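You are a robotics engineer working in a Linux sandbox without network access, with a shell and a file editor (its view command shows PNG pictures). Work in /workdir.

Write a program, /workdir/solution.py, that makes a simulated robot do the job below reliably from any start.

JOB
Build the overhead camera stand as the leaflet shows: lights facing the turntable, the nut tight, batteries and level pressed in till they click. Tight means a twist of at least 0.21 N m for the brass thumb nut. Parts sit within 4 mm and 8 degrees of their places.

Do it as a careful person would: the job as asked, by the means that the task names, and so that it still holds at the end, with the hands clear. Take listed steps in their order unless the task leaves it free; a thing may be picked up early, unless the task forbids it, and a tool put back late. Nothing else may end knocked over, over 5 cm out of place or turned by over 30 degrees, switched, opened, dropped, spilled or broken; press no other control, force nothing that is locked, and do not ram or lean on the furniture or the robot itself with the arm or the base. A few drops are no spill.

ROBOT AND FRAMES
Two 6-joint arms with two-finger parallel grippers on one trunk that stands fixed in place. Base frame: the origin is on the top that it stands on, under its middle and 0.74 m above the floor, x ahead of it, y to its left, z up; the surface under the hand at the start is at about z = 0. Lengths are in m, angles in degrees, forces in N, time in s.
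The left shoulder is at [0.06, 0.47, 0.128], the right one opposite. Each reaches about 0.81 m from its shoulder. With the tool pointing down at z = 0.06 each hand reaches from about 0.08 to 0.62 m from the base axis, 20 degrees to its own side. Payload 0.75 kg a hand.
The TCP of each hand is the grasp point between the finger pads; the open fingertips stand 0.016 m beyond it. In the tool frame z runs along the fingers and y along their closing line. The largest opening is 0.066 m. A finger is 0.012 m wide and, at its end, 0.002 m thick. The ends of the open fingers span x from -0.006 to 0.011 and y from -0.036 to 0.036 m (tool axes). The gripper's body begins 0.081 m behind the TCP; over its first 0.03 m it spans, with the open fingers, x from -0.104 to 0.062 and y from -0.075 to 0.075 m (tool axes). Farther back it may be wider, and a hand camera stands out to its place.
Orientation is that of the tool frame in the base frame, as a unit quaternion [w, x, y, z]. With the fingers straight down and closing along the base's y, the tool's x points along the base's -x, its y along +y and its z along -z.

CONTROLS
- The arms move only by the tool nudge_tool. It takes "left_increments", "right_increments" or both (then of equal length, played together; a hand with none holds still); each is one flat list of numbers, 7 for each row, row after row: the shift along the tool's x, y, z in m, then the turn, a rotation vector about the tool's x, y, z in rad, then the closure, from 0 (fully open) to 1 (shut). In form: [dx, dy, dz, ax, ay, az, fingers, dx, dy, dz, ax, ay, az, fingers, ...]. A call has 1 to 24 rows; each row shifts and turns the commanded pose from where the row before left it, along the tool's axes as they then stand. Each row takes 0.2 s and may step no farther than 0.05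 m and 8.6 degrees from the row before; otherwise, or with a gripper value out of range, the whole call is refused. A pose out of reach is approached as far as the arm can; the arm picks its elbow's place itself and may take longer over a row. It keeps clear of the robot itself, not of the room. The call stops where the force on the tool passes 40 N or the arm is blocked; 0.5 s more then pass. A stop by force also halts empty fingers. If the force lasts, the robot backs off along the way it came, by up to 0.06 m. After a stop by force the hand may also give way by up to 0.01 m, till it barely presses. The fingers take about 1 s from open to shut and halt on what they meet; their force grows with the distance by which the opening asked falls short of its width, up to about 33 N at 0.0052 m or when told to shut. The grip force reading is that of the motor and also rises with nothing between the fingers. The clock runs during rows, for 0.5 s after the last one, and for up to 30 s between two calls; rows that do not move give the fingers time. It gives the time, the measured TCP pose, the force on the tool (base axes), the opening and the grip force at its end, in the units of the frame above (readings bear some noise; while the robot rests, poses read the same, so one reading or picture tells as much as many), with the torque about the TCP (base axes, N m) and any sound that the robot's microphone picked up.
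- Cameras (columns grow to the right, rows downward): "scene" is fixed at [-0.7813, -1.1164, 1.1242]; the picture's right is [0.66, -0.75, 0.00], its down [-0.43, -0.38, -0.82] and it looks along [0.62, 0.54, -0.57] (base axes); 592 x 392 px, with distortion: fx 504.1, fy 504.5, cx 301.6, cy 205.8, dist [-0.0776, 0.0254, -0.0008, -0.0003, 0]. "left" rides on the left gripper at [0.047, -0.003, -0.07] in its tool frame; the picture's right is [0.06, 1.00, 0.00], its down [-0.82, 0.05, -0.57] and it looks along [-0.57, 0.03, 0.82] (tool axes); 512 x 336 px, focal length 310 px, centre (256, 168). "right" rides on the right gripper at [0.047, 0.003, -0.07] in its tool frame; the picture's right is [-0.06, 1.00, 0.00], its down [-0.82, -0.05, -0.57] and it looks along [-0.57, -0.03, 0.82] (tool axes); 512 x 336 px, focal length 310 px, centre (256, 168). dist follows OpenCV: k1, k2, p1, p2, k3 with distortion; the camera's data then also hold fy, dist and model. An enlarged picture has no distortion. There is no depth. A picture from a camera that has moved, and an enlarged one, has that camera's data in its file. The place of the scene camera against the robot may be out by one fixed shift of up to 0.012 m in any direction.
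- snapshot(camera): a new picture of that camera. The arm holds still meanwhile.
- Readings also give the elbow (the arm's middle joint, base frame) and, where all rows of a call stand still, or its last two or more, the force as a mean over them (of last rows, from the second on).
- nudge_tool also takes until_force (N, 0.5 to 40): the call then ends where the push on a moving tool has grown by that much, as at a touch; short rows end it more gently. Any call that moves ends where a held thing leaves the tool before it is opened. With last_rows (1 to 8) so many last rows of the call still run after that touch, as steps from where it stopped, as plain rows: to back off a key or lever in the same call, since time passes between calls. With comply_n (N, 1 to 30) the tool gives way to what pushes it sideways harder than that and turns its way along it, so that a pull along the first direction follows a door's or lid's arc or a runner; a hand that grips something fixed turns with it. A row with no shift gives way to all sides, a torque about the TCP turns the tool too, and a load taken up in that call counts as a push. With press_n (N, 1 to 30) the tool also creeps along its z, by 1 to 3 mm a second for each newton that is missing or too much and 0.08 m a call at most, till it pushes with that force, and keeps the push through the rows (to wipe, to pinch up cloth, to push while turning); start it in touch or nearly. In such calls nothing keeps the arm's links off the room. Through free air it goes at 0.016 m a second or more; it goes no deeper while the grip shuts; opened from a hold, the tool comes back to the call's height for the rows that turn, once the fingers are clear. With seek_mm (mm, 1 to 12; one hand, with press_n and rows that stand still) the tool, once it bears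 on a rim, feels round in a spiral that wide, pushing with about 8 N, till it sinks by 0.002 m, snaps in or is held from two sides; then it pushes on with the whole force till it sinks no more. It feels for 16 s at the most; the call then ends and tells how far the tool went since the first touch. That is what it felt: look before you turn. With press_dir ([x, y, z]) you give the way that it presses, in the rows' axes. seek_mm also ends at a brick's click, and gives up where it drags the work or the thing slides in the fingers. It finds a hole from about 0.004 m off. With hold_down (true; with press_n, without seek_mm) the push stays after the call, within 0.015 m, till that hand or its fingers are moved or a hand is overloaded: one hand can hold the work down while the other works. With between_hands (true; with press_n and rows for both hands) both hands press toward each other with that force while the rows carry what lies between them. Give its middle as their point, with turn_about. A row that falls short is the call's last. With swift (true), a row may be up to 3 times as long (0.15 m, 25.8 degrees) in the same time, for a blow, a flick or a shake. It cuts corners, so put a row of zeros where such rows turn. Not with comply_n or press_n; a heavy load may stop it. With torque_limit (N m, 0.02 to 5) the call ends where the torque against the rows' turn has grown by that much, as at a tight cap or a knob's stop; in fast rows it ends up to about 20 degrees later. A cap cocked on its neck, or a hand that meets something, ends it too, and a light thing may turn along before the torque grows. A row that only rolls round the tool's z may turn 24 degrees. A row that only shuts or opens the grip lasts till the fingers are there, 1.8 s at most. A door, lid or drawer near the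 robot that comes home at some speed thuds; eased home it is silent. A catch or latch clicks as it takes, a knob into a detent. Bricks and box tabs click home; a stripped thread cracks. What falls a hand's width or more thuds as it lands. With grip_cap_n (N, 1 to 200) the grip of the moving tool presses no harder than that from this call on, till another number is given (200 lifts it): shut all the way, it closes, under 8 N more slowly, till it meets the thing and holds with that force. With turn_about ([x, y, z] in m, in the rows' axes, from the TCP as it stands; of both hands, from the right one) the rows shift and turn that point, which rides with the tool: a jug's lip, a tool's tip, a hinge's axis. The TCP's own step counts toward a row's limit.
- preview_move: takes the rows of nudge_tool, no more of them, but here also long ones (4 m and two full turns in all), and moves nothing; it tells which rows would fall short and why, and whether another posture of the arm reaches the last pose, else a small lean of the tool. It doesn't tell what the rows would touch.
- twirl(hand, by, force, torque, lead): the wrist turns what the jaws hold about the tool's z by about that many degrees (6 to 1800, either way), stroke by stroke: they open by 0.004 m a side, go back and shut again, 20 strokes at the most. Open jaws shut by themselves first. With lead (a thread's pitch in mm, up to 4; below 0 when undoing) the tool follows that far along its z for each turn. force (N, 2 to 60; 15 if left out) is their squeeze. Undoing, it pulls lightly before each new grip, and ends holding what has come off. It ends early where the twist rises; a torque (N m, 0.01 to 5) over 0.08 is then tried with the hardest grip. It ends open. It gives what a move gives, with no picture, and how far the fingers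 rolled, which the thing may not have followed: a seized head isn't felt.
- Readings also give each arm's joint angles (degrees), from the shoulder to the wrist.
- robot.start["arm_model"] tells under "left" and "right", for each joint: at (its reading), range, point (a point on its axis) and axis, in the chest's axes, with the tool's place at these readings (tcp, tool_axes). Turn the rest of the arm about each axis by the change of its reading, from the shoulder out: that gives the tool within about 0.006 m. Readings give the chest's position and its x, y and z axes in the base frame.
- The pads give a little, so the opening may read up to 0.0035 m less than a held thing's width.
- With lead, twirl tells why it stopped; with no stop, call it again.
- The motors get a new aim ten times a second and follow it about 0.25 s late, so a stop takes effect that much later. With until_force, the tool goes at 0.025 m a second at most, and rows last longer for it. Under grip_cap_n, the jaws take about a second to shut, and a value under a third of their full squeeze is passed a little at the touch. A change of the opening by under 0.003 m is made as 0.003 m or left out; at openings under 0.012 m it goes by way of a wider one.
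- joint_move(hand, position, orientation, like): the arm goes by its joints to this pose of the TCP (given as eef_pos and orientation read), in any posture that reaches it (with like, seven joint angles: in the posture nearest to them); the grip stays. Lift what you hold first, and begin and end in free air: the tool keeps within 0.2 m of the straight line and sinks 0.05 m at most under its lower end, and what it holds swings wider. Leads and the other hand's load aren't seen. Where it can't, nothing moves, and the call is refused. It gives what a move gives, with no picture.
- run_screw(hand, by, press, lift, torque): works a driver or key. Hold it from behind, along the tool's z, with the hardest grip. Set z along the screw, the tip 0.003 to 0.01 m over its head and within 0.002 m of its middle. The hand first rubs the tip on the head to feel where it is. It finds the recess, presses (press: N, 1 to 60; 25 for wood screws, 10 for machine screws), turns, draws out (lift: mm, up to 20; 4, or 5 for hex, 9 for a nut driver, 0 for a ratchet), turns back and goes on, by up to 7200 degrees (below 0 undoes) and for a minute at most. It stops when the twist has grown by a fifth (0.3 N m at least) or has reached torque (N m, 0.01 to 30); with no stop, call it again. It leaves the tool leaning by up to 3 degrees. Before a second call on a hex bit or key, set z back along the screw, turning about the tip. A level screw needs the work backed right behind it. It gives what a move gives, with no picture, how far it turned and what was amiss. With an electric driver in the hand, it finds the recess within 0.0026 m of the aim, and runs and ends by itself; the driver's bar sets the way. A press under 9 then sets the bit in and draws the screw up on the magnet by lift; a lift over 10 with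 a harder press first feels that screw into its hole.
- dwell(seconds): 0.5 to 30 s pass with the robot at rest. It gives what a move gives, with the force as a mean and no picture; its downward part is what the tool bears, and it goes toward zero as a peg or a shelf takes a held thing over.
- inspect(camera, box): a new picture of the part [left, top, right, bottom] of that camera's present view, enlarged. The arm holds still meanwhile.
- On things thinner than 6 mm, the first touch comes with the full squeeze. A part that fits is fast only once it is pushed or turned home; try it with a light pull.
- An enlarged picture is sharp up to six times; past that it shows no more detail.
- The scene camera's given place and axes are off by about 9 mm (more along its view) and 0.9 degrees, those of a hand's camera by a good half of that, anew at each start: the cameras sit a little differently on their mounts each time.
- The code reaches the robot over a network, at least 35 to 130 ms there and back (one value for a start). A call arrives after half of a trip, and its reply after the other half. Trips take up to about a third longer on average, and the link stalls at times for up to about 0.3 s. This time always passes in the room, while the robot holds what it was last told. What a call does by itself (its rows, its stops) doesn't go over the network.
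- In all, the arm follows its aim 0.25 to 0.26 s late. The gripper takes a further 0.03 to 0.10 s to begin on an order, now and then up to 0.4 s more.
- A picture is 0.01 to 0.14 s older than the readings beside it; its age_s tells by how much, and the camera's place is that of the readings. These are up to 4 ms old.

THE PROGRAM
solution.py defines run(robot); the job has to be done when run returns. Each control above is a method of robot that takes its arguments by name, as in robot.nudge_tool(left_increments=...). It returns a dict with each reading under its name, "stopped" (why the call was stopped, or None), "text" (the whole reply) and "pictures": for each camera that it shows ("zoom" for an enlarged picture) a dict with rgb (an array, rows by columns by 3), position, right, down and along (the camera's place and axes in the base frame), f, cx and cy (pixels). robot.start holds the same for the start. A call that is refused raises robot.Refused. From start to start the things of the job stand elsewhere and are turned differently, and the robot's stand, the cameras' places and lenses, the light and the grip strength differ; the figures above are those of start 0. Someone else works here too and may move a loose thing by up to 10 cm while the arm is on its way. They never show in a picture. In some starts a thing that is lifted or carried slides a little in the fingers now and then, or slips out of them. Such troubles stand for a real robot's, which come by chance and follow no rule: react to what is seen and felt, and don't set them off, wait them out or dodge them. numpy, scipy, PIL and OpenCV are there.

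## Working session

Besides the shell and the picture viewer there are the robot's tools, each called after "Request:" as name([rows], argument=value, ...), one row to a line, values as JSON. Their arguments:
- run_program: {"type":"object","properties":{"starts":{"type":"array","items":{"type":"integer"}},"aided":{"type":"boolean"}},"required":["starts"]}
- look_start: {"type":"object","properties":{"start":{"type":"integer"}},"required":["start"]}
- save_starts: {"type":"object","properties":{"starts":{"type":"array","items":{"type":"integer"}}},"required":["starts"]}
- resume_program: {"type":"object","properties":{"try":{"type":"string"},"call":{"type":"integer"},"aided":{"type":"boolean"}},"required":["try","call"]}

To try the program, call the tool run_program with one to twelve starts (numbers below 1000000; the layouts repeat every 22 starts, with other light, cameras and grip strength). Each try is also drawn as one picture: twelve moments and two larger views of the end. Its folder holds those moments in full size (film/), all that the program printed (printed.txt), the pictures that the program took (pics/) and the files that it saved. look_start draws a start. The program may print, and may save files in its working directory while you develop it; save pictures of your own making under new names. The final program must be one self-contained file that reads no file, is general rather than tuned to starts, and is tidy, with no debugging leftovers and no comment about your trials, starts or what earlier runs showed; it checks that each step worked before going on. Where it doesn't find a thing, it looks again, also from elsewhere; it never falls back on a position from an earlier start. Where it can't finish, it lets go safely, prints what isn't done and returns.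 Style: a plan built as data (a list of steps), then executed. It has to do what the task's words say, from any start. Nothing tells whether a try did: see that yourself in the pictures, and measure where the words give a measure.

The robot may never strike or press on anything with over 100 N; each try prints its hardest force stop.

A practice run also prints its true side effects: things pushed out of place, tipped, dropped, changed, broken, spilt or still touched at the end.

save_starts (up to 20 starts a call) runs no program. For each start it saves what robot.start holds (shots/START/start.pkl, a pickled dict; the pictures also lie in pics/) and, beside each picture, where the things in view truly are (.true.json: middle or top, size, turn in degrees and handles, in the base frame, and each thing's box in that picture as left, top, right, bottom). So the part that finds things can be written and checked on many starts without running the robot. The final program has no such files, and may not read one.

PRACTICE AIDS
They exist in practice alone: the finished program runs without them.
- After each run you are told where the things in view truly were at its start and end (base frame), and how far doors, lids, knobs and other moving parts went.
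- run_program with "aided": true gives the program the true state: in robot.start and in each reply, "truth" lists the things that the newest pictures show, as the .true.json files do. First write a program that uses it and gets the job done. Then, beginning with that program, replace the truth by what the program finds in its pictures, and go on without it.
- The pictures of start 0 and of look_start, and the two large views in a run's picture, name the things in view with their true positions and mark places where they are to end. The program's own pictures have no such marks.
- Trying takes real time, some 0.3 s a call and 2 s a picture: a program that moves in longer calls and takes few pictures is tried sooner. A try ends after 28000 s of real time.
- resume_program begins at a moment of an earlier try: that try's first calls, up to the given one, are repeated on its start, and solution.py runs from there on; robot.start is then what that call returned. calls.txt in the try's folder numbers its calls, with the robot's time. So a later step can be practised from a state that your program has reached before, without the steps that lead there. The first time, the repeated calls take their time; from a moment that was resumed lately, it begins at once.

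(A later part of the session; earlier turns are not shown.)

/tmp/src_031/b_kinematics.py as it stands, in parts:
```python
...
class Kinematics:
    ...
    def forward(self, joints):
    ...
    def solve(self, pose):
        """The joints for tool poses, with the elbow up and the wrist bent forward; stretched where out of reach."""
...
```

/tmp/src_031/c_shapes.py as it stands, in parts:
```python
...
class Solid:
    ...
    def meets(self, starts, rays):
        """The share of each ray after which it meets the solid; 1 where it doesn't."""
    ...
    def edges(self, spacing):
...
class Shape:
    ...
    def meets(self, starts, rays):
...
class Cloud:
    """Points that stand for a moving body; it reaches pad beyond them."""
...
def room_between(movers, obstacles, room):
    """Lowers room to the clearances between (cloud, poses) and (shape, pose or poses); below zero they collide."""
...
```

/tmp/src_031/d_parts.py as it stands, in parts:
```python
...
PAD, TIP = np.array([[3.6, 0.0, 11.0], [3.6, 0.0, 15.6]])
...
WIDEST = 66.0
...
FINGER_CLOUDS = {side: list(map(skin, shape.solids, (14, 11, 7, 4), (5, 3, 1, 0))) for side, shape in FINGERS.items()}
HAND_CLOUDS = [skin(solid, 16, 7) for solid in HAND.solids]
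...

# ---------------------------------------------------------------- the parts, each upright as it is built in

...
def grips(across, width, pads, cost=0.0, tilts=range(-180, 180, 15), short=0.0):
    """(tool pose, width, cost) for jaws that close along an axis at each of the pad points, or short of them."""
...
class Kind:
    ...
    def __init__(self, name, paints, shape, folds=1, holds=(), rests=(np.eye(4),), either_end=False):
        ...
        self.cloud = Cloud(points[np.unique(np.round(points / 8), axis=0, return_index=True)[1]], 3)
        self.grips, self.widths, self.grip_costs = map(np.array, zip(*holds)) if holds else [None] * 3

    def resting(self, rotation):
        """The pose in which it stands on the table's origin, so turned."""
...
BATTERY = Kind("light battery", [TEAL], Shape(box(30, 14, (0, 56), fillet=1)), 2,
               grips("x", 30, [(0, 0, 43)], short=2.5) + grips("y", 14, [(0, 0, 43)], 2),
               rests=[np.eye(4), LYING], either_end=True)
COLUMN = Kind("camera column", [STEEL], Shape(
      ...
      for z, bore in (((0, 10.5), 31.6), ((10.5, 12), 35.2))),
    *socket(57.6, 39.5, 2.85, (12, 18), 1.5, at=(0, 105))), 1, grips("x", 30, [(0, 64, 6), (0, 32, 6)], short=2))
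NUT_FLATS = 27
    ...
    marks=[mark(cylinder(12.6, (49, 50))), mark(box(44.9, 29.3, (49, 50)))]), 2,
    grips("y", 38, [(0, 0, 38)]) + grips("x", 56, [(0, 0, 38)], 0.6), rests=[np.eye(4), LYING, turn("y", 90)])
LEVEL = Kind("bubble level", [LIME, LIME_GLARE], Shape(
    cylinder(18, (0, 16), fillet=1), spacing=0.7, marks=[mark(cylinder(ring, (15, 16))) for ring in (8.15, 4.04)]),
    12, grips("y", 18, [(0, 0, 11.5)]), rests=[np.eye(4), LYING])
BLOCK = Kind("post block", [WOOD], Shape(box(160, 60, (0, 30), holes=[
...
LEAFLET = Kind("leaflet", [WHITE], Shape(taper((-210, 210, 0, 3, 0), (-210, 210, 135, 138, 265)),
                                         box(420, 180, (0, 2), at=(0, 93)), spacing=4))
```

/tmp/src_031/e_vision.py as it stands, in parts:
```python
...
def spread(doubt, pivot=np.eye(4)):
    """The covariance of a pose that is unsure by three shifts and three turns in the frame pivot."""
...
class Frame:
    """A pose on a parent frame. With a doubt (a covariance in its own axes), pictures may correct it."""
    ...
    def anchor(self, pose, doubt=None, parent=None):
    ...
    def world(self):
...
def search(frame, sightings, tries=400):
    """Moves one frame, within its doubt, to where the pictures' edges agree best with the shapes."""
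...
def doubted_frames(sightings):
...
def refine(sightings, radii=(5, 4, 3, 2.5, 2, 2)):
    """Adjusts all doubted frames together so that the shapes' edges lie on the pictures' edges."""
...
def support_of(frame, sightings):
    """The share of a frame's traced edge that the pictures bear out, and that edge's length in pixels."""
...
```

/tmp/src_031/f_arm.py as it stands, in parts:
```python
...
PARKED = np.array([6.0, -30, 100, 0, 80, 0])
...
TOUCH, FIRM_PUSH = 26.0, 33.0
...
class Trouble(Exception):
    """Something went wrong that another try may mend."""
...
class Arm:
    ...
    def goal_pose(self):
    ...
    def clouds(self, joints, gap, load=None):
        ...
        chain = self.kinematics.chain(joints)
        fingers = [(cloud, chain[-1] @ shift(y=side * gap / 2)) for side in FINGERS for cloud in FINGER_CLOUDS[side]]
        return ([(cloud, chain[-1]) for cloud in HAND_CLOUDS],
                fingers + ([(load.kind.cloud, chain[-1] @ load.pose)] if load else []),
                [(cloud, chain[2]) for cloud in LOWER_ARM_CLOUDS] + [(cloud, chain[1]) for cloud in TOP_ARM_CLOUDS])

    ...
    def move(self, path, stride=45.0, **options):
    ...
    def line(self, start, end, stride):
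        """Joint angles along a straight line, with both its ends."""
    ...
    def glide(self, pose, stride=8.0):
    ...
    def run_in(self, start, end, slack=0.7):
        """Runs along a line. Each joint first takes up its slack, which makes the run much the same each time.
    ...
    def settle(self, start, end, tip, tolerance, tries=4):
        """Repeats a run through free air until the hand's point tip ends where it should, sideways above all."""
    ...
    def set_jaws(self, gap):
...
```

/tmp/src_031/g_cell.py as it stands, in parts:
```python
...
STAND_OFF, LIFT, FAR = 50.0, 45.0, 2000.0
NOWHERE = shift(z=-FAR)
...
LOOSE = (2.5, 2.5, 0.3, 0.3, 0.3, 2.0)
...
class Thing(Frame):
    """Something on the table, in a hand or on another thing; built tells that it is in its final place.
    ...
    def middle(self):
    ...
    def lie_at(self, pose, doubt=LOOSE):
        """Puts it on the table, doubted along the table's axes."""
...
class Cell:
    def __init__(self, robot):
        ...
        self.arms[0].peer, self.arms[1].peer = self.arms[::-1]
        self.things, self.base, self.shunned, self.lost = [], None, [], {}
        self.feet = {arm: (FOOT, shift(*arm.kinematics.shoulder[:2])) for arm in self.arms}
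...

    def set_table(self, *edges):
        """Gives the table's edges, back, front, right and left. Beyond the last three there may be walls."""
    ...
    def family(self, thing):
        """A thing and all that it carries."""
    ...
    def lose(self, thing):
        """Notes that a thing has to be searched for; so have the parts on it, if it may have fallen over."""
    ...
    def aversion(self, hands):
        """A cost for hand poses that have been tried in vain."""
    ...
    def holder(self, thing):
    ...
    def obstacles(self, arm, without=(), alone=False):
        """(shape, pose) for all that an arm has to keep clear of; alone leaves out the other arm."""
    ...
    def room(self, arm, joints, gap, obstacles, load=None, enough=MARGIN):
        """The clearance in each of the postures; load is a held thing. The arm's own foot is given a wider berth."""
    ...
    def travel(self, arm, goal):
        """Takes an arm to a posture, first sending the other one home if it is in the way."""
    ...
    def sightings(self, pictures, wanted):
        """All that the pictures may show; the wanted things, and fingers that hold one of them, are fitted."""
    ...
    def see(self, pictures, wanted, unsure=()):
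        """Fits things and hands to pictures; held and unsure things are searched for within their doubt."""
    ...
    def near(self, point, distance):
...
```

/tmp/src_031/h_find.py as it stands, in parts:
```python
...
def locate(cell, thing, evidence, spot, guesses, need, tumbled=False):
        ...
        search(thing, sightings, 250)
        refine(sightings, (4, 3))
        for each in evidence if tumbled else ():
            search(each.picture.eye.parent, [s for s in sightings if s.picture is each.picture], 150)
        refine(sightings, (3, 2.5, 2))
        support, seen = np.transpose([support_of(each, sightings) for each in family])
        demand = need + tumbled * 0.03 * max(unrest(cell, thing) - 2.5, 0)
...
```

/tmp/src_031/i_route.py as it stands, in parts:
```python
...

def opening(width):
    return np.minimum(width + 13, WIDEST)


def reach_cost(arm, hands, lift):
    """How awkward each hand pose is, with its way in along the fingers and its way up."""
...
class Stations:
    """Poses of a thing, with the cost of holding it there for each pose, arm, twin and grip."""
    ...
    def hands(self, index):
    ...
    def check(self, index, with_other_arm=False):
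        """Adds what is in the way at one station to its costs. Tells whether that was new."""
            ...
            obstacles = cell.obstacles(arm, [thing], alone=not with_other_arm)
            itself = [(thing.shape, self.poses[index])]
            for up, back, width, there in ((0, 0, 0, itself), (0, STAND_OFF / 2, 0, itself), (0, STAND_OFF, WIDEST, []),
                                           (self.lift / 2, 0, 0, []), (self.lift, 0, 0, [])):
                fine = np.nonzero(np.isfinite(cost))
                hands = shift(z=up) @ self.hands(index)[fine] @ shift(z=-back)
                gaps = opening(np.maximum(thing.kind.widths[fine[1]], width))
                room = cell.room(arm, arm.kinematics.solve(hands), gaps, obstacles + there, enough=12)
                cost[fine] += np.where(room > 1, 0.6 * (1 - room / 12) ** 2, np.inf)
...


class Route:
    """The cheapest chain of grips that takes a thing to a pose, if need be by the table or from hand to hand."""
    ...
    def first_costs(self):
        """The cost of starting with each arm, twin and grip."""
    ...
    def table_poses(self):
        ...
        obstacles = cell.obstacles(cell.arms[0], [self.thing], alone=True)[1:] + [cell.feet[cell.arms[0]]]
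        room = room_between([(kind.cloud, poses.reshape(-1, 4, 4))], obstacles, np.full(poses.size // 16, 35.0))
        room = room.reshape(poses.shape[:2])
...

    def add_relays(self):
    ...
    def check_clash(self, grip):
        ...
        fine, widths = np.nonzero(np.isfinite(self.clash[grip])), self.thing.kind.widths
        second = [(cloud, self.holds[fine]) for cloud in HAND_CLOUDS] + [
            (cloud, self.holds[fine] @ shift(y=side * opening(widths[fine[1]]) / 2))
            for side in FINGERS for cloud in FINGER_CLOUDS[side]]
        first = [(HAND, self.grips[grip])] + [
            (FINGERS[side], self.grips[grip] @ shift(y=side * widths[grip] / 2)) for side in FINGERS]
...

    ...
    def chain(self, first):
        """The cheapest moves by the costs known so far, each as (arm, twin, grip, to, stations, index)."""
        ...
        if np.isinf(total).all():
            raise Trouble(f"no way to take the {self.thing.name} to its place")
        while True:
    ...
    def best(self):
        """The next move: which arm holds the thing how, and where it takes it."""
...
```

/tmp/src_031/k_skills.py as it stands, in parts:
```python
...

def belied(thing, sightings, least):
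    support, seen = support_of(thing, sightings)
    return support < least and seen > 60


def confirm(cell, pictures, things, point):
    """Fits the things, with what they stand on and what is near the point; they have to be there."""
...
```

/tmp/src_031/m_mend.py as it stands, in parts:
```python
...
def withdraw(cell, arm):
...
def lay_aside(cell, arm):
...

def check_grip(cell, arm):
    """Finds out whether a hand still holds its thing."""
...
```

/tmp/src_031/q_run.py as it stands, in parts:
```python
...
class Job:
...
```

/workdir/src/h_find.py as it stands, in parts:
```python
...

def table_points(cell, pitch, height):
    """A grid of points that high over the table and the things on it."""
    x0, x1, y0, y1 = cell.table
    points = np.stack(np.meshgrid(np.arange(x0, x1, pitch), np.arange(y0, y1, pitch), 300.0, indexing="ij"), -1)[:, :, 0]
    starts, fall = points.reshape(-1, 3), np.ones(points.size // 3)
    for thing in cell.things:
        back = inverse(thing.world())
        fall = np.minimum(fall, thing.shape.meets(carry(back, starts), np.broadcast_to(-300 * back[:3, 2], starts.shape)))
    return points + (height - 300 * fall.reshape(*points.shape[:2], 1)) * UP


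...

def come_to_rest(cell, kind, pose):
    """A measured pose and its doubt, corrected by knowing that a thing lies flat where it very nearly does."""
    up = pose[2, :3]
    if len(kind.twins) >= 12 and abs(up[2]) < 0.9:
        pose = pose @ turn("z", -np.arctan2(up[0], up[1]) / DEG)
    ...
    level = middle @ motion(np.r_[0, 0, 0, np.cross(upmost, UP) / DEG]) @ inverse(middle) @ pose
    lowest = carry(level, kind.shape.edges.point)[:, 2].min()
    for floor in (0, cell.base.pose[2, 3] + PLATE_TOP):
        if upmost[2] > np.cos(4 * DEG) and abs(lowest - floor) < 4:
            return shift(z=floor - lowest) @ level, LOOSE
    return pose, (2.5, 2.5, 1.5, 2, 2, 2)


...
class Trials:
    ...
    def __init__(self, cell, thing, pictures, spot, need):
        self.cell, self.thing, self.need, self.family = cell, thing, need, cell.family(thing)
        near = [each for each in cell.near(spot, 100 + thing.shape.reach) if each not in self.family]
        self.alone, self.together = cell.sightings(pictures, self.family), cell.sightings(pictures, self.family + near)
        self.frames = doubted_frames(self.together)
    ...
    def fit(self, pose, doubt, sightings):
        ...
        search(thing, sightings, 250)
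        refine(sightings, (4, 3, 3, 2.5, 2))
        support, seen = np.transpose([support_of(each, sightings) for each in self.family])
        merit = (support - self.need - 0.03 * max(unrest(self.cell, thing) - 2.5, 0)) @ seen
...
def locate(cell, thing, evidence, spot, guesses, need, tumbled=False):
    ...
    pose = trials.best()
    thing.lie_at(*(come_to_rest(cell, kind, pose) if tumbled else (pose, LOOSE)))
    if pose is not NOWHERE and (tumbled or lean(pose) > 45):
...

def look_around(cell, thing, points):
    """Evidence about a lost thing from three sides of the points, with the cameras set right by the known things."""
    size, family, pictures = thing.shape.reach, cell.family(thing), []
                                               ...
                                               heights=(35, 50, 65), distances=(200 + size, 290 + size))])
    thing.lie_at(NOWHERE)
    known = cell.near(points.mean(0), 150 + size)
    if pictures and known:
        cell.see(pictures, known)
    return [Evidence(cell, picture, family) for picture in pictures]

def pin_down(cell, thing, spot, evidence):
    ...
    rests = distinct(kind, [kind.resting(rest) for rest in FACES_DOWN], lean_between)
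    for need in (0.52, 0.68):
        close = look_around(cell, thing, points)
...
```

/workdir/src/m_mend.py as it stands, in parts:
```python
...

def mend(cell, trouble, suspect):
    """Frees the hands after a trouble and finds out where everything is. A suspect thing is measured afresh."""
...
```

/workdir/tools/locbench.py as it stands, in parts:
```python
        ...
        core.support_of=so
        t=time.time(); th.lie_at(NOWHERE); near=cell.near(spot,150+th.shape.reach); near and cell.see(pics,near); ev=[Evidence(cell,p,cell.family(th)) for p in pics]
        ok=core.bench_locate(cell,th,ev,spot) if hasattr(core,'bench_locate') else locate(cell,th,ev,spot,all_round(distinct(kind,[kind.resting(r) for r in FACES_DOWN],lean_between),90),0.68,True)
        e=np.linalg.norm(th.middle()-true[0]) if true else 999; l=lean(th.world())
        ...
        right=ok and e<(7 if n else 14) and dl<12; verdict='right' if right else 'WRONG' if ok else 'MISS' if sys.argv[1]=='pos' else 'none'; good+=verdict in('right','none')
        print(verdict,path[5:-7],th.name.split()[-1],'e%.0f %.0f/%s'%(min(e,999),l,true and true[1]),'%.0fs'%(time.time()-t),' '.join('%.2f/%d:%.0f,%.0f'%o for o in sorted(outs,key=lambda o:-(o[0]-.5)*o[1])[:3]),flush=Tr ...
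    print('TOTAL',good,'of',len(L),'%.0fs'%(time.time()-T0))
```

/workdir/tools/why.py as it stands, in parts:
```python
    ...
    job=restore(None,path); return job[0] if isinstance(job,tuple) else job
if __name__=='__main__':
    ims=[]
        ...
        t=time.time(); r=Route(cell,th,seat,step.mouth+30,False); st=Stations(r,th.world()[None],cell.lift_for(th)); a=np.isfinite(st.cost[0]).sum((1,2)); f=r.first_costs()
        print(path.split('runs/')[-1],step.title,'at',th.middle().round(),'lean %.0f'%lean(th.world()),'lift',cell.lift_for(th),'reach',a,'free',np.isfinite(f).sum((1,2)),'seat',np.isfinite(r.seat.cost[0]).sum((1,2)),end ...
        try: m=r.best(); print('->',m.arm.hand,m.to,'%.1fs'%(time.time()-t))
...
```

```bash
cd /workdir; export OMP_NUM_THREADS=1; cat > /tmp/t.py <<'E'
import sys; sys.path.insert(0,'/workdir/tools')
from locbench import *
ims=[]
for path in ['031_start45/loc010','031_start46/loc011','031_start47/loc008','031_start49/loc013','031_start52/loc007']:
    cell,th,pics,spot,true,n=case('runs/%s.pkl.gz'%path); kind=th.kind
    th.lie_at(NOWHERE); near=cell.near(spot,150+th.shape.reach); S=cell.see(pics,near); print(path,[(t.name,np.round(support_of(t,S),2).tolist()) for t in near]); print('  eyes',[np.round(step_of(inverse(p.eye.parent.expected)@p.eye.parent.pose),1).tolist() for p in pics])
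    ev=[Evidence(cell,p,cell.family(th)) for p in pics]; f=Trials.fit
    def fit_(self,pose,doubt,S):
        r=f(self,pose,doubt,S); r[0]>-60 and print('   ',S is self.together,'%.0f'%r[0],np.round(support_of(th,S),2),'unrest %.1f'%unrest(cell,th),(th.middle()-true[0]).round(1)); return r
    Trials.fit=fit_; locate(cell,th,ev,spot,all_round(distinct(kind,[kind.resting(r) for r in FACES_DOWN],lean_between),90),0.5,True); Trials.fit=f
    S=cell.sightings(pics,[th]+near); ims+=[overlay(p,S,1) for p in pics]
sheet(ims,'m.png',3,None,0.8)
E
python3 /tmp/t.py | awk '/^0/{n=0} {n++} n<4 || /True/' | cut -c1-250
```

```text
031_start45/loc010 [('stand base', [0.66, 1037.49]), ('leaflet', [0.79, 1236.17]), ('white bounce card', [0.16, 181.18])]
  eyes [[1.7, -1.1, 2.3, -0.1, 0.1, 0.1], [-1.5, 3.9, 0.4, 0.0, -0.7, 0.4], [-2.3, -0.8, -2.6, -0.4, -0.1, 0.6]]
    False 215 [   0.61 2008.27] unrest 1.1 [-0.4  4.2  1.6]
    True 290 [   0.64 1999.08] unrest 2.5 [-0.5  3.  -2.4]
031_start46/loc011 [('stand base', [0.77, 1452.83]), ('leaflet', [0.0, 0.0]), ('light post', [0.88, 122.39]), ('camera arm', [0.39, 3519.34]), ('panel light', [0.98, 77.57]), ('light battery', [0.0, 0.0])]
  eyes [[2.7, 1.6, 0.5, -0.5, 0.2, -0.1], [0.3, 0.0, -2.5, -0.2, -0.3, -0.4], [0.1, 1.0, -1.9, 0.2, 0.1, 0.1]]
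    False 27 [   0.63 1094.67] unrest 6.0 [-3.7  1.3 -5. ]
    True 95 [   0.68 1128.27] unrest 5.7 [-3.3  3.2 -4.2]
031_start47/loc008 [('leaflet', [0.88, 1068.94]), ('card rack', [0.97, 59.03]), ('daylight diffuser', [0.0, 0.0])]
  eyes [[0.3, -0.6, 0.4, -0.3, 0.3, 0.0], [1.0, 0.4, 0.2, -0.0, 0.1, -0.1], [-0.2, -0.6, -0.3, -0.1, -0.0, 0.0]]
    False -11 [  0.52 950.96] unrest 3.5 [ 1.4  0.4 -2.8]
    True 70 [  0.64 664.1 ] unrest 3.7 [ 2.2  0.5 -3.1]
    True 22 [  0.58 687.33] unrest 4.1 [ 2.3 -0.3 -2. ]
    True 41 [  0.56 743.38] unrest 2.6 [ 2.1 -0.7 -1.6]
    True 54 [  0.62 654.04] unrest 3.7 [ 2.4 -0.4 -2.2]
    True 15 [  0.56 736.86] unrest 3.8 [ 2.2 -0.2 -2. ]
    True -30 [  0.57 768.97] unrest 6.2 [ 0.9  0.3 -4.1]
031_start49/loc013 [('stand base', [0.0, 0.0]), ('leaflet', [0.68, 632.2]), ('card rack', [0.0, 0.0]), ('bubble level', [0.55, 781.2])]
  eyes [[5.9, -4.9, 5.6, 0.6, 0.7, 0.2], [-1.3, 0.5, 2.6, -0.3, 0.2, 0.0], [1.1, -1.1, 1.0, -0.4, 0.1, -0.3]]
    False 18 [   0.62 1052.25] unrest 6.0 [ 0.4 -7.7 -0.3]
    True 13 [  0.6  907.34] unrest 5.4 [-0.7 -5.8 -1.2]
031_start52/loc007 [('card rack', [0.76, 2965.49]), ('white bounce card', [0.92, 700.86]), ('black bounce card', [0.65, 31.05]), ('turntable', [0.86, 598.63])]
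  eyes [[-0.1, 0.0, -0.2, -0.3, 0.2, 0.1], [1.1, 1.6, -1.4, 0.4, 0.2, -0.2], [1.0, 1.1, 0.7, 0.1, -0.2, -0.2]]
    False 168 [  0.7  831.65] unrest 2.6 [ 4.2 -1.7 -0.9]
    True 132 [  0.68 814.57] unrest 3.0 [ 2.9 -0.3 -2.4]
```

View /workdir/pics/m.png

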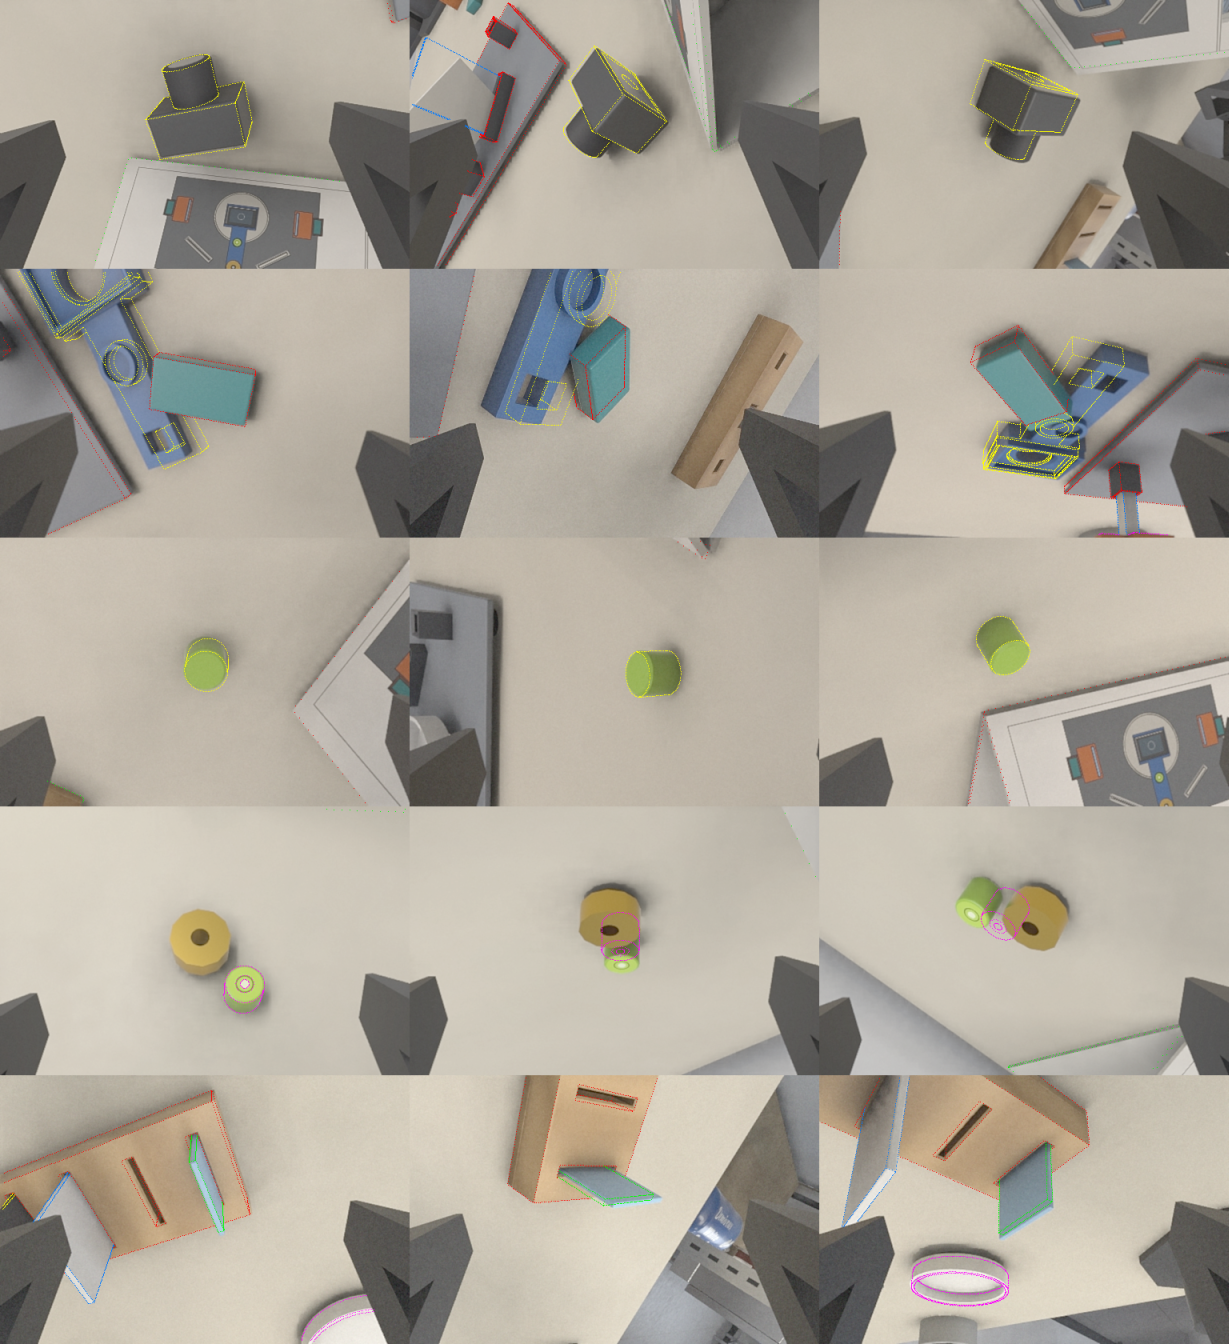

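```bash
cd /workdir; cat > /tmp/e.py <<'E'
import sys; sys.path.insert(0,'/workdir/tools')
from sub import sub
sub('src/h_find.py',
('''    lowest = carry(level, kind.shape.edges.point)[:, 2].min()
    for floor in (0, cell.base.pose[2, 3] + PLATE_TOP):
        if upmost[2] > np.cos(4 * DEG) and abs(lowest - floor) < 4:
            return shift(z=floor - lowest) @ level, LOOSE
    return pose, (2.5, 2.5, 1.5, 2, 2, 2)
''','''    points = carry(level, kind.shape.edges.point)
    sole = points[points[:, 2] < points[:, 2].min() + 0.5]
    gap = np.median(fall_of(cell, sole + 5 * UP, cell.family(thing))) - 5
    if upmost[2] > np.cos(4 * DEG) and abs(gap) < 4:
        return shift(z=-gap) @ level, LOOSE
    return pose, (2.5, 2.5, 1.5, 2, 2, 2)
'''),
('''def come_to_rest(cell, kind, pose):''','''def come_to_rest(cell, thing, pose):'''),
('''    up = pose[2, :3]
    if len(kind''','''    kind, up = thing.kind, pose[2, :3]
    if len(kind'''),
('come_to_rest(cell, kind, pose) if','come_to_rest(cell, thing, pose) if'),
('''def table_points(cell, pitch, height):
    """A grid of points that high over the table and the things on it."""
    x0, x1, y0, y1 = cell.table
    points = np.stack(np.meshgrid(np.arange(x0, x1, pitch), np.arange(y0, y1, pitch), 300.0, indexing="ij"), -1)[:, :, 0]
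    starts, fall = points.reshape(-1, 3), np.ones(points.size // 3)
    for thing in cell.things:
        back = inverse(thing.world())
        fall = np.minimum(fall, thing.shape.meets(carry(back, starts), np.broadcast_to(-300 * back[:3, 2], starts.shape)))
    return points + (height - 300 * fall.reshape(*points.shape[:2], 1)) * UP
''','''def fall_of(cell, points, without=()):
    """How far points would fall before they meet the table or a thing."""
    fall = points[:, 2]
    for thing in cell.things:
        if thing not in without:
            back = inverse(thing.world())
            fall = np.minimum(fall, FAR * thing.shape.meets(carry(back, points), np.tile(-FAR * back[:3, 2], (len(points), 1))))
    return fall


def table_points(cell, pitch, height):
    """A grid of points that high over the table and the things on it."""
    xs, ys = np.arange(*cell.table[:2], pitch), np.arange(*cell.table[2:], pitch)
    points = grid(xs, ys, [300])
    return (points + (height - fall_of(cell, points))[:, None] * UP).reshape(len(xs), len(ys), 3)
'''),
('''if each not in self.family]
''','''if each not in self.family + cell.suspects]
        self.pictures = pictures
'''),
('''        refine(sightings, (4, 3, 3, 2.5, 2))
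''','''        refine(sightings, (4, 3))
        for picture in self.pictures if sightings is self.together else ():
            search(picture.eye.parent, [s for s in sightings if s.picture is picture], 150)
        refine(sightings, (3, 2.5, 2))
'''),
('''    thing.lie_at(NOWHERE)
    known = cell.near(points.mean(0), 150 + size)
    if pictures and known:
        cell.see(pictures, known)
    return [Evidence''','''    thing.lie_at(NOWHERE)
    align(cell, pictures, points.mean(0), 150 + size)
    return [Evidence'''),
('''def look_around(''','''def align(cell, pictures, spot, distance):
    """Sets the cameras right by the known things near a spot. One that the pictures belie becomes a suspect."""
    while pictures and (known := [each for each in cell.near(spot, distance) if each not in cell.suspects]):
        before = {frame: frame.pose for frame in doubted_frames(cell.sightings(pictures, known))}
        sightings = cell.see(pictures, known)
        poor = [each for each in known if belied(each, sightings, 0.6)]
        if not poor:
            return
        cell.suspects.append(min(poor, key=lambda each: support_of(each, sightings)[0]))
        for frame, pose in before.items():
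            frame.pose = pose


def look_around('''),
("from three sides of the points, with the cameras set right by the known things.","from three sides of the points."))
sub('src/k_skills.py',('''def belied(thing, sightings, least):
    support, seen = support_of(thing, sightings)
    return support < least and seen > 60


''',''))
open('src/e_vision.py','a').write('''

def belied(frame, sightings, least):
    support, seen = support_of(frame, sightings)
    return support < least and seen > 60
''')
sub('src/g_cell.py',('self.things, self.base, self.shunned, self.lost = [], None, [], {}','self.things, self.base, self.shunned, self.suspects, self.lost = [], None, [], [], {}'))
s=open('src/m_mend.py').read(); a=s.index('def mend(')
open('src/m_mend.py','w').write(s[:a]+'''def mend(cell, trouble, stubborn):
    """Frees the hands after a trouble and finds out where everything is. A stubborn thing is measured afresh."""
    for arm in cell.arms:
        if arm.held:
            check_grip(cell, arm)
    for arm in cell.arms:
        withdraw(cell, arm)
    if isinstance(trouble, Missing) and trouble.thing not in cell.lost:
        retrace(cell, trouble.thing)
    if stubborn and cell.holder(stubborn):
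        lay_aside(cell, cell.holder(stubborn))
    elif stubborn and stubborn not in cell.lost:
        cell.lose(stubborn)
    cleared = {thing for thing in cell.things if thing.kind is LEAFLET or cell.holder(thing)}
    while cell.lost or cell.suspects:
        thing = next(iter(cell.lost or cell.suspects))
        if thing in cell.lost:
            find(cell, thing, cell.lost[thing], 110)
            del cell.lost[thing]
        elif cell.suspects.pop(0) not in cleared:
            retrace(cell, thing)
        cleared.add(thing)
''')
sub('tools/locbench.py',("near=cell.near(spot,150+th.shape.reach); near and cell.see(pics,near); ev","cell.suspects=[]; align(cell,pics,spot,150+th.shape.reach); ev"),("'%.0fs'%(time.time()-t),","'%.0fs'%(time.time()-t),[s.name.split()[-1] for s in cell.suspects],"))
open('tools/truthcell.py','a').write('''
_restore=restore
def restore(spy,path):
    o=_restore(spy,path); c=o[0] if isinstance(o,tuple) else o; c=getattr(c,'cell',c)
    if not hasattr(c,'suspects'): c.suspects=[]
    return o
''')
E
python3 /tmp/e.py; export OMP_NUM_THREADS=1; F="45/loc010 46/loc011 46/loc012 47/loc008 49/loc013 52/loc007 50/loc018 50/loc001"; (python3 tools/locbench.py pos 0/2 $F > /tmp/p0.txt &  python3 tools/locbench.py pos 1/2 $F > /tmp/p1.txt; wait); cat /tmp/p[01].txt | sort -k2; grep -E "TRUE|DEVDROP|^##" runs/031_start45/log.txt | sed 's/real.*//; s/.*wcard \([^ ]*\).*/ wcard \1/' | tr '\n' ' ' | sed 's/  */ /g'
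```

```text
right 031_start45/loc010 camera e2 90/90 14s ['card'] 0.71/1989:3,89 0.60/2016:5,88 0.58/1894:22,90
right 031_start46/loc011 battery e4 76/77 11s ['arm'] 0.89/1123:4,76 0.89/1112:5,76 0.88/1123:4,76
right 031_start46/loc012 battery e2 90/90 7s [] 0.85/1263:3,90 0.69/1270:3,90 0.69/1268:3,90
right 031_start47/loc008 level e2 180/180 10s [] 0.86/668:4,176 0.79/663:6,177 0.70/666:5,174
right 031_start49/loc013 nut e5 0/0 10s ['level'] 0.83/1007:5,0 0.83/1012:5,0 0.82/1006:5,0
right 031_start50/loc001 post e2 62/62 13s ['light'] 0.92/1272:3,62 0.92/1265:3,62 0.91/1270:2,62
right 031_start50/loc018 post e2 90/90 8s [] 0.85/965:2,90 0.58/1030:6,90
right 031_start52/loc007 diffuser e4 0/1 7s [] 0.80/829:3,2 0.77/835:4,2 0.77/825:4,2
TOTAL 4 of 4 39s
TOTAL 4 of 4 42s
## turntable ## turntable ## turntable DEVDROP turntable way [ 407. -367. 61.] call 87 ## turntable TRUE turn 0,-1,0/0 ## white card DEVDROP white bounce card way [ 417. -390. 140.] call 151 ## white card wcard -1,-0,0/1 ## black card DEVDROP black bounce card way [ 365. -330. 112.] call 229 ## black card ## black card ## black card wcard -1,-0,0/0 ## column DEVDROP camera column way [392. 135. 168.] call 339 ## column wcard -1,-0,0/0 ## arm DEVDROP camera arm lift [132. 128. 49.] call 432 ## arm wcard -1,-0,0/0 ## nut DEVDROP brass thumb nut way [ 411. -136. 155.] call 519 ## nut wcard -1,-0,0/0 ## camera DEVDROP small camera way [347. -95. 245.] call 963 ## camera ## camera wcard 18,17,0/68 ## level ## level DEVDROP bubble level way [ 320. -260. 203.] call 1086 ## level wcard 18,17,0/69 
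```

```bash
cd /workdir; export OMP_NUM_THREADS=1; sed -i 's/for need in (0.52, 0.68)/for need in (0.52, 0.62)/' src/h_find.py; sed -i 's/,90),0.68,True)/,90),0.62,True)/' tools/locbench.py; nohup python3 tools/locbench.py neg 0/1 > /tmp/n0.txt 2>&1 &
cat > /tmp/t.py <<'E'
import sys; sys.path.insert(0,'/workdir/tools')
from why import *
job=load('runs/031_start45/cp_mend_83.pkl'); cell=job.cell; step=PLAN[0]; th=job.part_for(step); seat=job.seat_of(step).world()
r=Route(cell,th,seat,step.mouth+30,True); print(r.present, np.isfinite(r.seat.cost[0,:,:,r.present]).sum(1), np.isfinite(Stations(r,seat[None],38).cost[0,:,:,r.present]).sum(1),np.isfinite(r.seat.cost[0]).sum(1))
r.add_relays(); print(len(r.table.poses),np.isfinite(r.table.cost[:,1,:,r.present]).sum())
print(step_of(inverse(TURNTABLE.grips[r.present])@r.grips[r.present]))
H=r.seat.hands(0)[:,r.present]; arm=cell.arms[1]; J=arm.kinematics.solve(H)
print(cell.room(arm,J,opening(3.2),[(th.shape,seat)],enough=12))
E
python3 /tmp/t.py
```

```text
4 [0 0] [ 9 23] [[ 0  0 10  9  0 10 10 11  0  0  0  0  0  0  0  0]
 [ 0  0 22 23  0 23 23 23  0  0  0  0  0  0  0  0]]
112 1152
[-0.06  0.    1.73  0.    0.02 -0.  ]
[0.67 0.67 0.67 0.67 0.67 0.67 0.67 0.67 0.67 0.67 0.67 0.67 0.67 0.67 0.67 0.67 0.67 0.67 0.67 0.67 0.67 0.67 0.67 0.67]
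```

```bash
cd /workdir; cat > /tmp/e.py <<'E'
import sys; sys.path.insert(0,'/workdir/tools')
from sub import sub
sub('src/d_parts.py',
('''# ---------------------------------------------------------------- the parts, each''','''
def hand_clouds(hands, gap):
    """(cloud, poses) for tool poses: of the hand's body, and of the fingers."""
    return ([(cloud, hands) for cloud in HAND_CLOUDS],
            [(cloud, hands @ shift(y=side * gap / 2)) for side in FINGERS for cloud in FINGER_CLOUDS[side]])


def opening(width):
    return np.minimum(width + 13, WIDEST)


# ---------------------------------------------------------------- the parts, each'''),
('''        self.grips, self.widths, self.grip_costs = map(np.array, zip(*holds)) if holds else [None] * 3
''','''        if holds:
            poses, widths, costs = map(np.array, zip(*holds))
            room = room_between(sum(hand_clouds(poses, opening(widths)), []), [(shape, np.eye(4))], np.full(len(holds), 6.0))
            self.grips, self.widths, self.grip_costs = poses[room > 1], widths[room > 1], (costs + (6 - room) / 15)[room > 1]
'''),
('''               grips("x", 30, [(0, 0, 43)], short=2.5) + grips("y", 14, [(0, 0, 43)], 2),
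''','''               grips("x", 30, [(0, 0, 43), (0, 0, 28)], short=2.5) + grips("y", 14, [(0, 0, 43)], 2)
               + grips("z", 56, [(0, 0, 28)], 3, short=2.5),
'''),
('''1, grips("x", 30, [(0, 64, 6), (0, 32, 6)], short=2))''','''1,
    grips("x", 30, [(0, 64, 6), (0, 32, 6)], short=2) + grips("z", 12, [(0, 24, 6), (0, 71, 6)], 3))'''),
('''grips("x", 56, [(0, 0, 38)], 0.6), rests=''','''grips("x", 56, [(0, 0, 38)], 0.6) + grips("z", 50, [(0, 0, 25)], 3),
    rests='''),
('''    12, grips("y", 18, [(0, 0, 11.5)]), rests''','''    12, grips("y", 18, [(0, 0, 11.5)]) + grips("y", 18, [(0, 0, 8)], 1, range(-180, 180, 30)), rests'''))
sub('src/f_arm.py',('''        fingers = [(cloud, chain[-1] @ shift(y=side * gap / 2)) for side in FINGERS for cloud in FINGER_CLOUDS[side]]
        return ([(cloud, chain[-1]) for cloud in HAND_CLOUDS],
                fingers + ([(load.kind.cloud, chain[-1] @ load.pose)] if load else []),
''','''        body, fingers = hand_clouds(chain[-1], gap)
        return (body, fingers + ([(load.kind.cloud, chain[-1] @ load.pose)] if load else []),
'''))
sub('src/i_route.py',('''def opening(width):
    return np.minimum(width + 13, WIDEST)
''','''class Stuck(Trouble):
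    """No chain of grips takes a thing to its place."""

    def __init__(self, route):
        super().__init__(f"no way to take the {route.thing.name} to its place")
        self.route = route
'''),
('''            itself = [(thing.shape, self.poses[index])]
            for up, back, width, there in ((0, 0, 0, itself), (0, STAND_OFF / 2, 0, itself), (0, STAND_OFF, WIDEST, []),
                                           (self.lift / 2, 0, 0, []), (self.lift, 0, 0, [])):
''','''            for up, back, width in ((0, 0, 0), (0, STAND_OFF / 2, 0), (0, STAND_OFF, WIDEST), (self.lift / 2, 0, 0), (self.lift, 0, 0)):
'''),('obstacles + there,','obstacles,'),
('''        second = [(cloud, self.holds[fine]) for cloud in HAND_CLOUDS] + [
            (cloud, self.holds[fine] @ shift(y=side * opening(widths[fine[1]]) / 2))
            for side in FINGERS for cloud in FINGER_CLOUDS[side]]
''','''        second = sum(hand_clouds(self.holds[fine], opening(widths[fine[1]])), [])
'''),
('''raise Trouble(f"no way to take the {self.thing.name} to its place")''','raise Stuck(self)'))
sub('src/m_mend.py',('''def check_grip(''','''def shoves(cell, route):
    """(cost, arm, hand's first pose, its shift, the thing's) for ways to push a thing to where it can be taken."""
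    thing, middle = route.thing, route.thing.middle()
    points = carry(thing.world(), thing.shape.edges.point) - middle
    others = [(each.shape, each.world()) for each in cell.things if each not in cell.family(thing)]
    others += cell.fixtures[1:] + list(cell.feet.values())
    turns = all_round(DOWN @ turn("y", [0, 20, -20, 40, -40]), 45) @ shift(*-TIP)
    for way in turn("z", np.arange(0, 360, 20))[:, :3, 0]:
        slides = np.arange(0, 91, 10)[:, None] * way
        room = room_between([(thing.kind.cloud, shift(*(slides + 4 * UP).T) @ thing.world())], others, np.full(10, 9.0))
        free = np.minimum.accumulate(room) > min(room[0], 1) - 1
        behind = np.min(points @ way, where=np.abs(points @ np.cross(way, UP)) < 7, initial=0) - 12
        hands = shift(*middle + behind * way - 2 * UP) @ turns
        for slide in slides[3::3][free[3::3]]:
            there = Stations(route, shift(*slide)[None] @ thing.world(), LIFT)
            there.check(0)
            sweep = shift(*(np.linspace(0, 1, 4)[:, None] * (slide + 8 * way)).T)[:, None] @ hands
            for arm in cell.arms if np.isfinite(there.cost).any() else ():
                costs = there.cost.min() + reach_cost(arm, sweep[[0, -1]], LIFT).max(0) + cell.aversion(hands)
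                poses = np.concatenate([sweep, [shift(z=LIFT / 2) @ hands, shift(z=LIFT) @ hands]]).reshape(-1, 4, 4)
                room = cell.room(arm, arm.kinematics.solve(poses), 0, others, enough=8).reshape(6, -1).min(0)
                room = np.minimum(room, room_between(sum(hand_clouds(hands, 0), []), [(thing.shape, thing.world())], room))
                costs += np.where(room > 1, -room / 4, np.inf)
                if np.isfinite(costs).any():
                    yield costs.min(), arm, hands[np.argmin(costs)], slide + 8 * way, slide


def shove(cell, route):
    """Pushes a thing that no hand can take out of its tight spot, with the shut fingers."""
    choices, thing = list(shoves(cell, route)), route.thing
    if choices:
        _, arm, hand, stroke, slide = min(choices, key=lambda choice: choice[0])
        cell.shunned.append(hand)
        cell.travel(arm, arm.kinematics.solve(shift(z=LIFT) @ hand))
        arm.set_jaws(0)
        arm.settle(shift(z=LIFT) @ hand, shift(z=LIFT - 20) @ hand, TIP, 1.2)
        arm.run_in(shift(z=LIFT) @ hand, hand)
        thing.lie_at(shift(*slide) @ thing.world())
        cell.lose(thing)
        arm.move(arm.line(hand, shift(*stroke) @ hand, 5), until_force=TOUCH)
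        arm.glide(shift(*-0.1 * stroke + LIFT * UP) @ arm.goal_pose())


def check_grip('''),
('''    if stubborn and cell.holder(stubborn):
''','''    if isinstance(trouble, Stuck):
        stubborn = trouble.route.thing
        if not cell.holder(stubborn):
            shove(cell, trouble.route)
    if stubborn and cell.holder(stubborn):
'''))
E
python3 /tmp/e.py; cat > tools/plansim.py <<'E'
"""plansim.py FROM TO: routes for all steps of saved layouts, with moved and dropped parts"""
import sys,time; sys.path.insert(0,'/workdir/tools')
from why import *
def make(k):
    start=pickle.load(open(f'/workdir/shots/{k}/start.pkl','rb')); job=Job(FakeRobot(start)); cell=job.cell; T=saved_truth(k); fill(cell,T)
    l=[t for t in T if 'leaflet' in t['name']][0]; c=np.array(l['centre'])*1000
    yaw=min((l['yaw']+a for a in(0,90,180,270,-90,-180,-270)),key=lambda y:abs(y+90))
    th=Thing(LEAFLET,shift(*c[:2])@LEAFLET.resting(turn('z',yaw))); cell.things.append(th); cell.set_table(-80,720,-700,700); cell.base.built=True
    for a in cell.arms: a.motors=a.goal=PARKED.copy(); a.frame=Frame(a.kinematics.forward(PARKED))
    return job
def scatter(cell,th,rng,sigma,rests,gap):
    others=cell.obstacles(cell.arms[0],cell.family(th),alone=True)[1:]+[cell.feet[cell.arms[0]]]
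    for _ in range(300):
        at=th.middle()[:2]+np.clip(rng.normal(0,sigma,2),-100,100); P=shift(*at)@turn('z',rng.uniform(0,360))@rests[rng.integers(len(rests))]
        if at[0]>-40 and abs(at[1])<660 and min(room_between([(Cloud(th.shape.edges.point[::3],0),P[None])],others,np.array([50.]))[0],min(room_between([(Cloud(s.edges.point[::3],0),p[None])],[(th.shape,P)],np.array([50.]))[0] for s,p in others[3:]))>gap: return P
if __name__=='__main__':
  tally=Counter(); ims=[]; labels=[]
  for k in range(int(sys.argv[1]),int(sys.argv[2])):
    try: job=make(k)
    except Exception as e: print(k,'no layout',repr(e)); continue
    cell=job.cell; rng=np.random.default_rng(k)
    for step in PLAN:
        try: th=job.part_for(step)
        except ValueError: print(k,'no part',step.title); break
        seat=job.seat_of(step); kind=th.kind; was=(th.pose,th.doubt,th.parent); W=th.world()
        rests=distinct(kind,[kind.resting(r) for r in FACES_DOWN],lean_between)
        rests=[r for r in rests if carry(r,kind.shape.middle)[2]<1.3*np.sort(kind.shape.high-kind.shape.low)[1]/2+1 and (kind.shape.high-kind.shape.low).min()*1.6>2*carry(r,kind.shape.middle)[2]]
        for what in ['own']+['moved']*(th.parent is None)+['drop']*2:
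            th.anchor(*was); th.twins=kind.twins if what=='drop' or lean(W)>45 else kind.twins[lean(kind.twins)<90]
            P=W if what=='own' else scatter(cell,th,rng,60,[shift(*-th.middle()[:2])@W] if what=='moved' else rests,12 if what=='moved' else 0.5)
            if P is None: continue
            th.lie_at(P); tally[what]+=1
            try: Route(cell,th,seat.world(),step.mouth+30,False).best()
            except Stuck as e:
                t=time.time(); ch=list(shoves(cell,e.route)); res='NO SHOVE'; at=th.middle().round(); im=topview(cell,th)
                if ch:
                    c=min(ch,key=lambda c:c[0]); th.lie_at(shift(*c[4])@th.world())
                    try: Route(cell,th,seat.world(),step.mouth+30,False).best(); res='shove %.0f'%np.linalg.norm(c[4])
                    except Stuck: res='STILL STUCK'
                tally[what+' '+res.split()[0]]+=1; print(k,step.title,what,at,'lean %.0f'%lean(P),'first',np.isfinite(e.route.first_costs()).sum() ,res,'%.0fs'%(time.time()-t),flush=True)
                if res[0]!='s': ims.append(im); labels.append('%d %s %s'%(k,step.title,what)); th.lie_at(P); pickle_path='/tmp/stuck_%d_%s.pkl'%(k,step.title.replace(' ','_')); r,cell.robot=cell.robot,None; P_=globals()['P'] if False else None
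        th.anchor(step.seat,spread(SEATED),seat.parent); th.built=True
  print(tally)
  if ims: sheet(ims[:12],'stuck%s.png'%sys.argv[1],3,labels,0.7)
E
sed -i 's/; th.lie_at(P); pickle_path=.*$//' tools/plansim.py; export OMP_NUM_THREADS=1; python3 -c "
import sys; sys.path.insert(0,'tools')
from truthcell import *
print([(k.name,len(k.grips)) for k in KINDS.values() if k.tumbles])"; timeout 560 python3 tools/plansim.py 0 6
```

```text
[('turntable', 12), ('white bounce card', 198), ('black bounce card', 198), ('daylight diffuser', 200), ('light post', 144), ('panel light', 96), ('light battery', 192), ('camera column', 98), ('camera arm', 135), ('brass thumb nut', 72), ('small camera', 144), ('bubble level', 72)]
0 no layout IndexError('list index out of range')
1 no layout IndexError('list index out of range')
2 no layout IndexError('list index out of range')
3 no layout IndexError('list index out of range')
4 no layout IndexError('list index out of range')
5 no layout IndexError('list index out of range')
Counter()
```

```bash
cd /workdir; python3 - <<'E'
s=open('tools/plansim.py').read(); a=s.index('def make(k)'); b=s.index('def scatter')
s=s[:a]+'''def make(k):
    runs=[r for r in sorted(glob.glob('/workdir/runs/0*_start*')) if int(r.split('start')[-1])%22==k and os.path.exists(r+'/stock.pkl.gz') and glob.glob(r+'/cp_*')]
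    job=load(min(glob.glob(runs[-1]+'/cp_*'),key=lambda p:int(p.split('_')[-1][:-4]))); job.parts={}
    return job
'''+s[b:]
open('tools/plansim.py','w').write(s)
E
export OMP_NUM_THREADS=1; timeout 570 python3 tools/plansim.py 0 12; grep -v ^none /tmp/n0.txt; wc -l /tmp/n0.txt
```

```text
0 right post drop [204. 438.   6.] lean 90 first 0 NO SHOVE 1s
1 left post drop [401. 249.   6.] lean 90 first 0 NO SHOVE 2s
1 left light drop [200. 296.  25.] lean 180 first 2 STILL STUCK 4s
1 right diffuser drop [ 197. -500.    2.] lean 90 first 22 shove 90 5s
1 nut drop [ 560. -204.    8.] lean 0 first 0 NO SHOVE 1s
2 white card drop [ 414. -363.    2.] lean 90 first 0 NO SHOVE 2s
2 level drop [ 443. -288.    8.] lean 180 first 26 shove 30 9s
3 left light drop [628. 251.  25.] lean 180 first 7 STILL STUCK 4s
3 left diffuser drop [ 428. -482.    2.] lean 90 first 28 shove 60 5s
3 right diffuser drop [ 272. -400.    2.] lean 90 first 10 shove 60 6s
3 right diffuser drop [ 329. -302.    2.] lean 90 first 52 shove 30 9s
4 white card drop [ 262. -154.    2.] lean 90 first 60 shove 90 2s
4 black card drop [ 335. -132.    2.] lean 90 first 34 shove 30 3s
4 right post drop [201. 572.   6.] lean 90 first 0 NO SHOVE 1s
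4 level drop [553. -96.   8.] lean 180 first 46 shove 90 6s
5 black card drop [ 375. -313.    2.] lean 90 first 60 shove 90 4s
5 right light moved [497. 313.  25.] lean 0 first 4 shove 90 7s
6 right post drop [319. 465.   6.] lean 90 first 0 NO SHOVE 4s
6 nut drop [187. -10.   8.] lean 180 first 36 shove 60 10s
7 left post drop [160. 564.   6.] lean 90 first 2 shove 30 4s
WRONG 029_start28/loc025 column e412 90/9 7s [] 0.69/988:412,90 0.68/930:411,90 0.67/984:416,91
WRONG 031_start44/loc007 diffuser e152 83/90 7s ['card'] 0.96/214:152,83 0.80/66:152,81
right 031_start44/loc010 battery e5 90/90 6s [] 0.98/961:5,89 0.98/961:6,89 0.98/961:6,90
WRONG 031_start48/loc009 battery e999 90/None 7s [] 0.95/1245:0,89 0.82/1266:0,91 0.81/1244:0,91
WRONG 031_start50/loc023 post e570 90/62 6s [] 0.72/415:573,90 0.70/426:570,90 0.71/400:576,91
WRONG 031_start51/loc011 card e653 90/67 7s ['leaflet'] 0.75/713:653,90 0.64/881:652,91 0.84/311:645,86
102 /tmp/n0.txt
```

```bash
cd /workdir; export OMP_NUM_THREADS=1; cat > /tmp/t.py <<'E'
import sys; sys.path.insert(0,'/workdir/tools')
from locbench import *
ims=[]
for path in sys.argv[1:]:
    cell,th,pics,spot,true,n=case('runs/%s.pkl.gz'%path); kind=th.kind
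    th.lie_at(NOWHERE); align(cell,pics,spot,150+th.shape.reach)
    ev=[Evidence(cell,p,cell.family(th)) for p in pics]
    locate(cell,th,ev,spot,all_round(distinct(kind,[kind.resting(r) for r in FACES_DOWN],lean_between),90),0.62,True)
    print(path,th.middle().round(),spot,Silhouette([th],ev).rate(th.pose[None]))
    S=cell.sightings(pics,[th]); ims+=[overlay(p,S,1) for p in pics]; ims+=[ims[-1]*0]*(3-len(pics))
sheet(ims,'m.png',3,None,0.7)
E
python3 /tmp/t.py 029_start28/loc025 031_start44/loc007 031_start50/loc023 031_start51/loc011; grep -v ^none /tmp/n0.txt | tail -n +7
```

```text
029_start28/loc025 [730. 555.   9.] [660. 575.  12.] (array([828.77]), array([9679.9]))
031_start44/loc007 [ 274. -429.    4.] [ 269.47 -422.97    3.23] (array([-88.48]), array([108.8]))
031_start50/loc023 [728. 626.  -2.] [655. 585.  12.] (array([441.65]), array([1246.73]))
031_start51/loc011 [677. 178.   2.] [710.  75.  12.] (array([906.68]), array([7692.74]))
```

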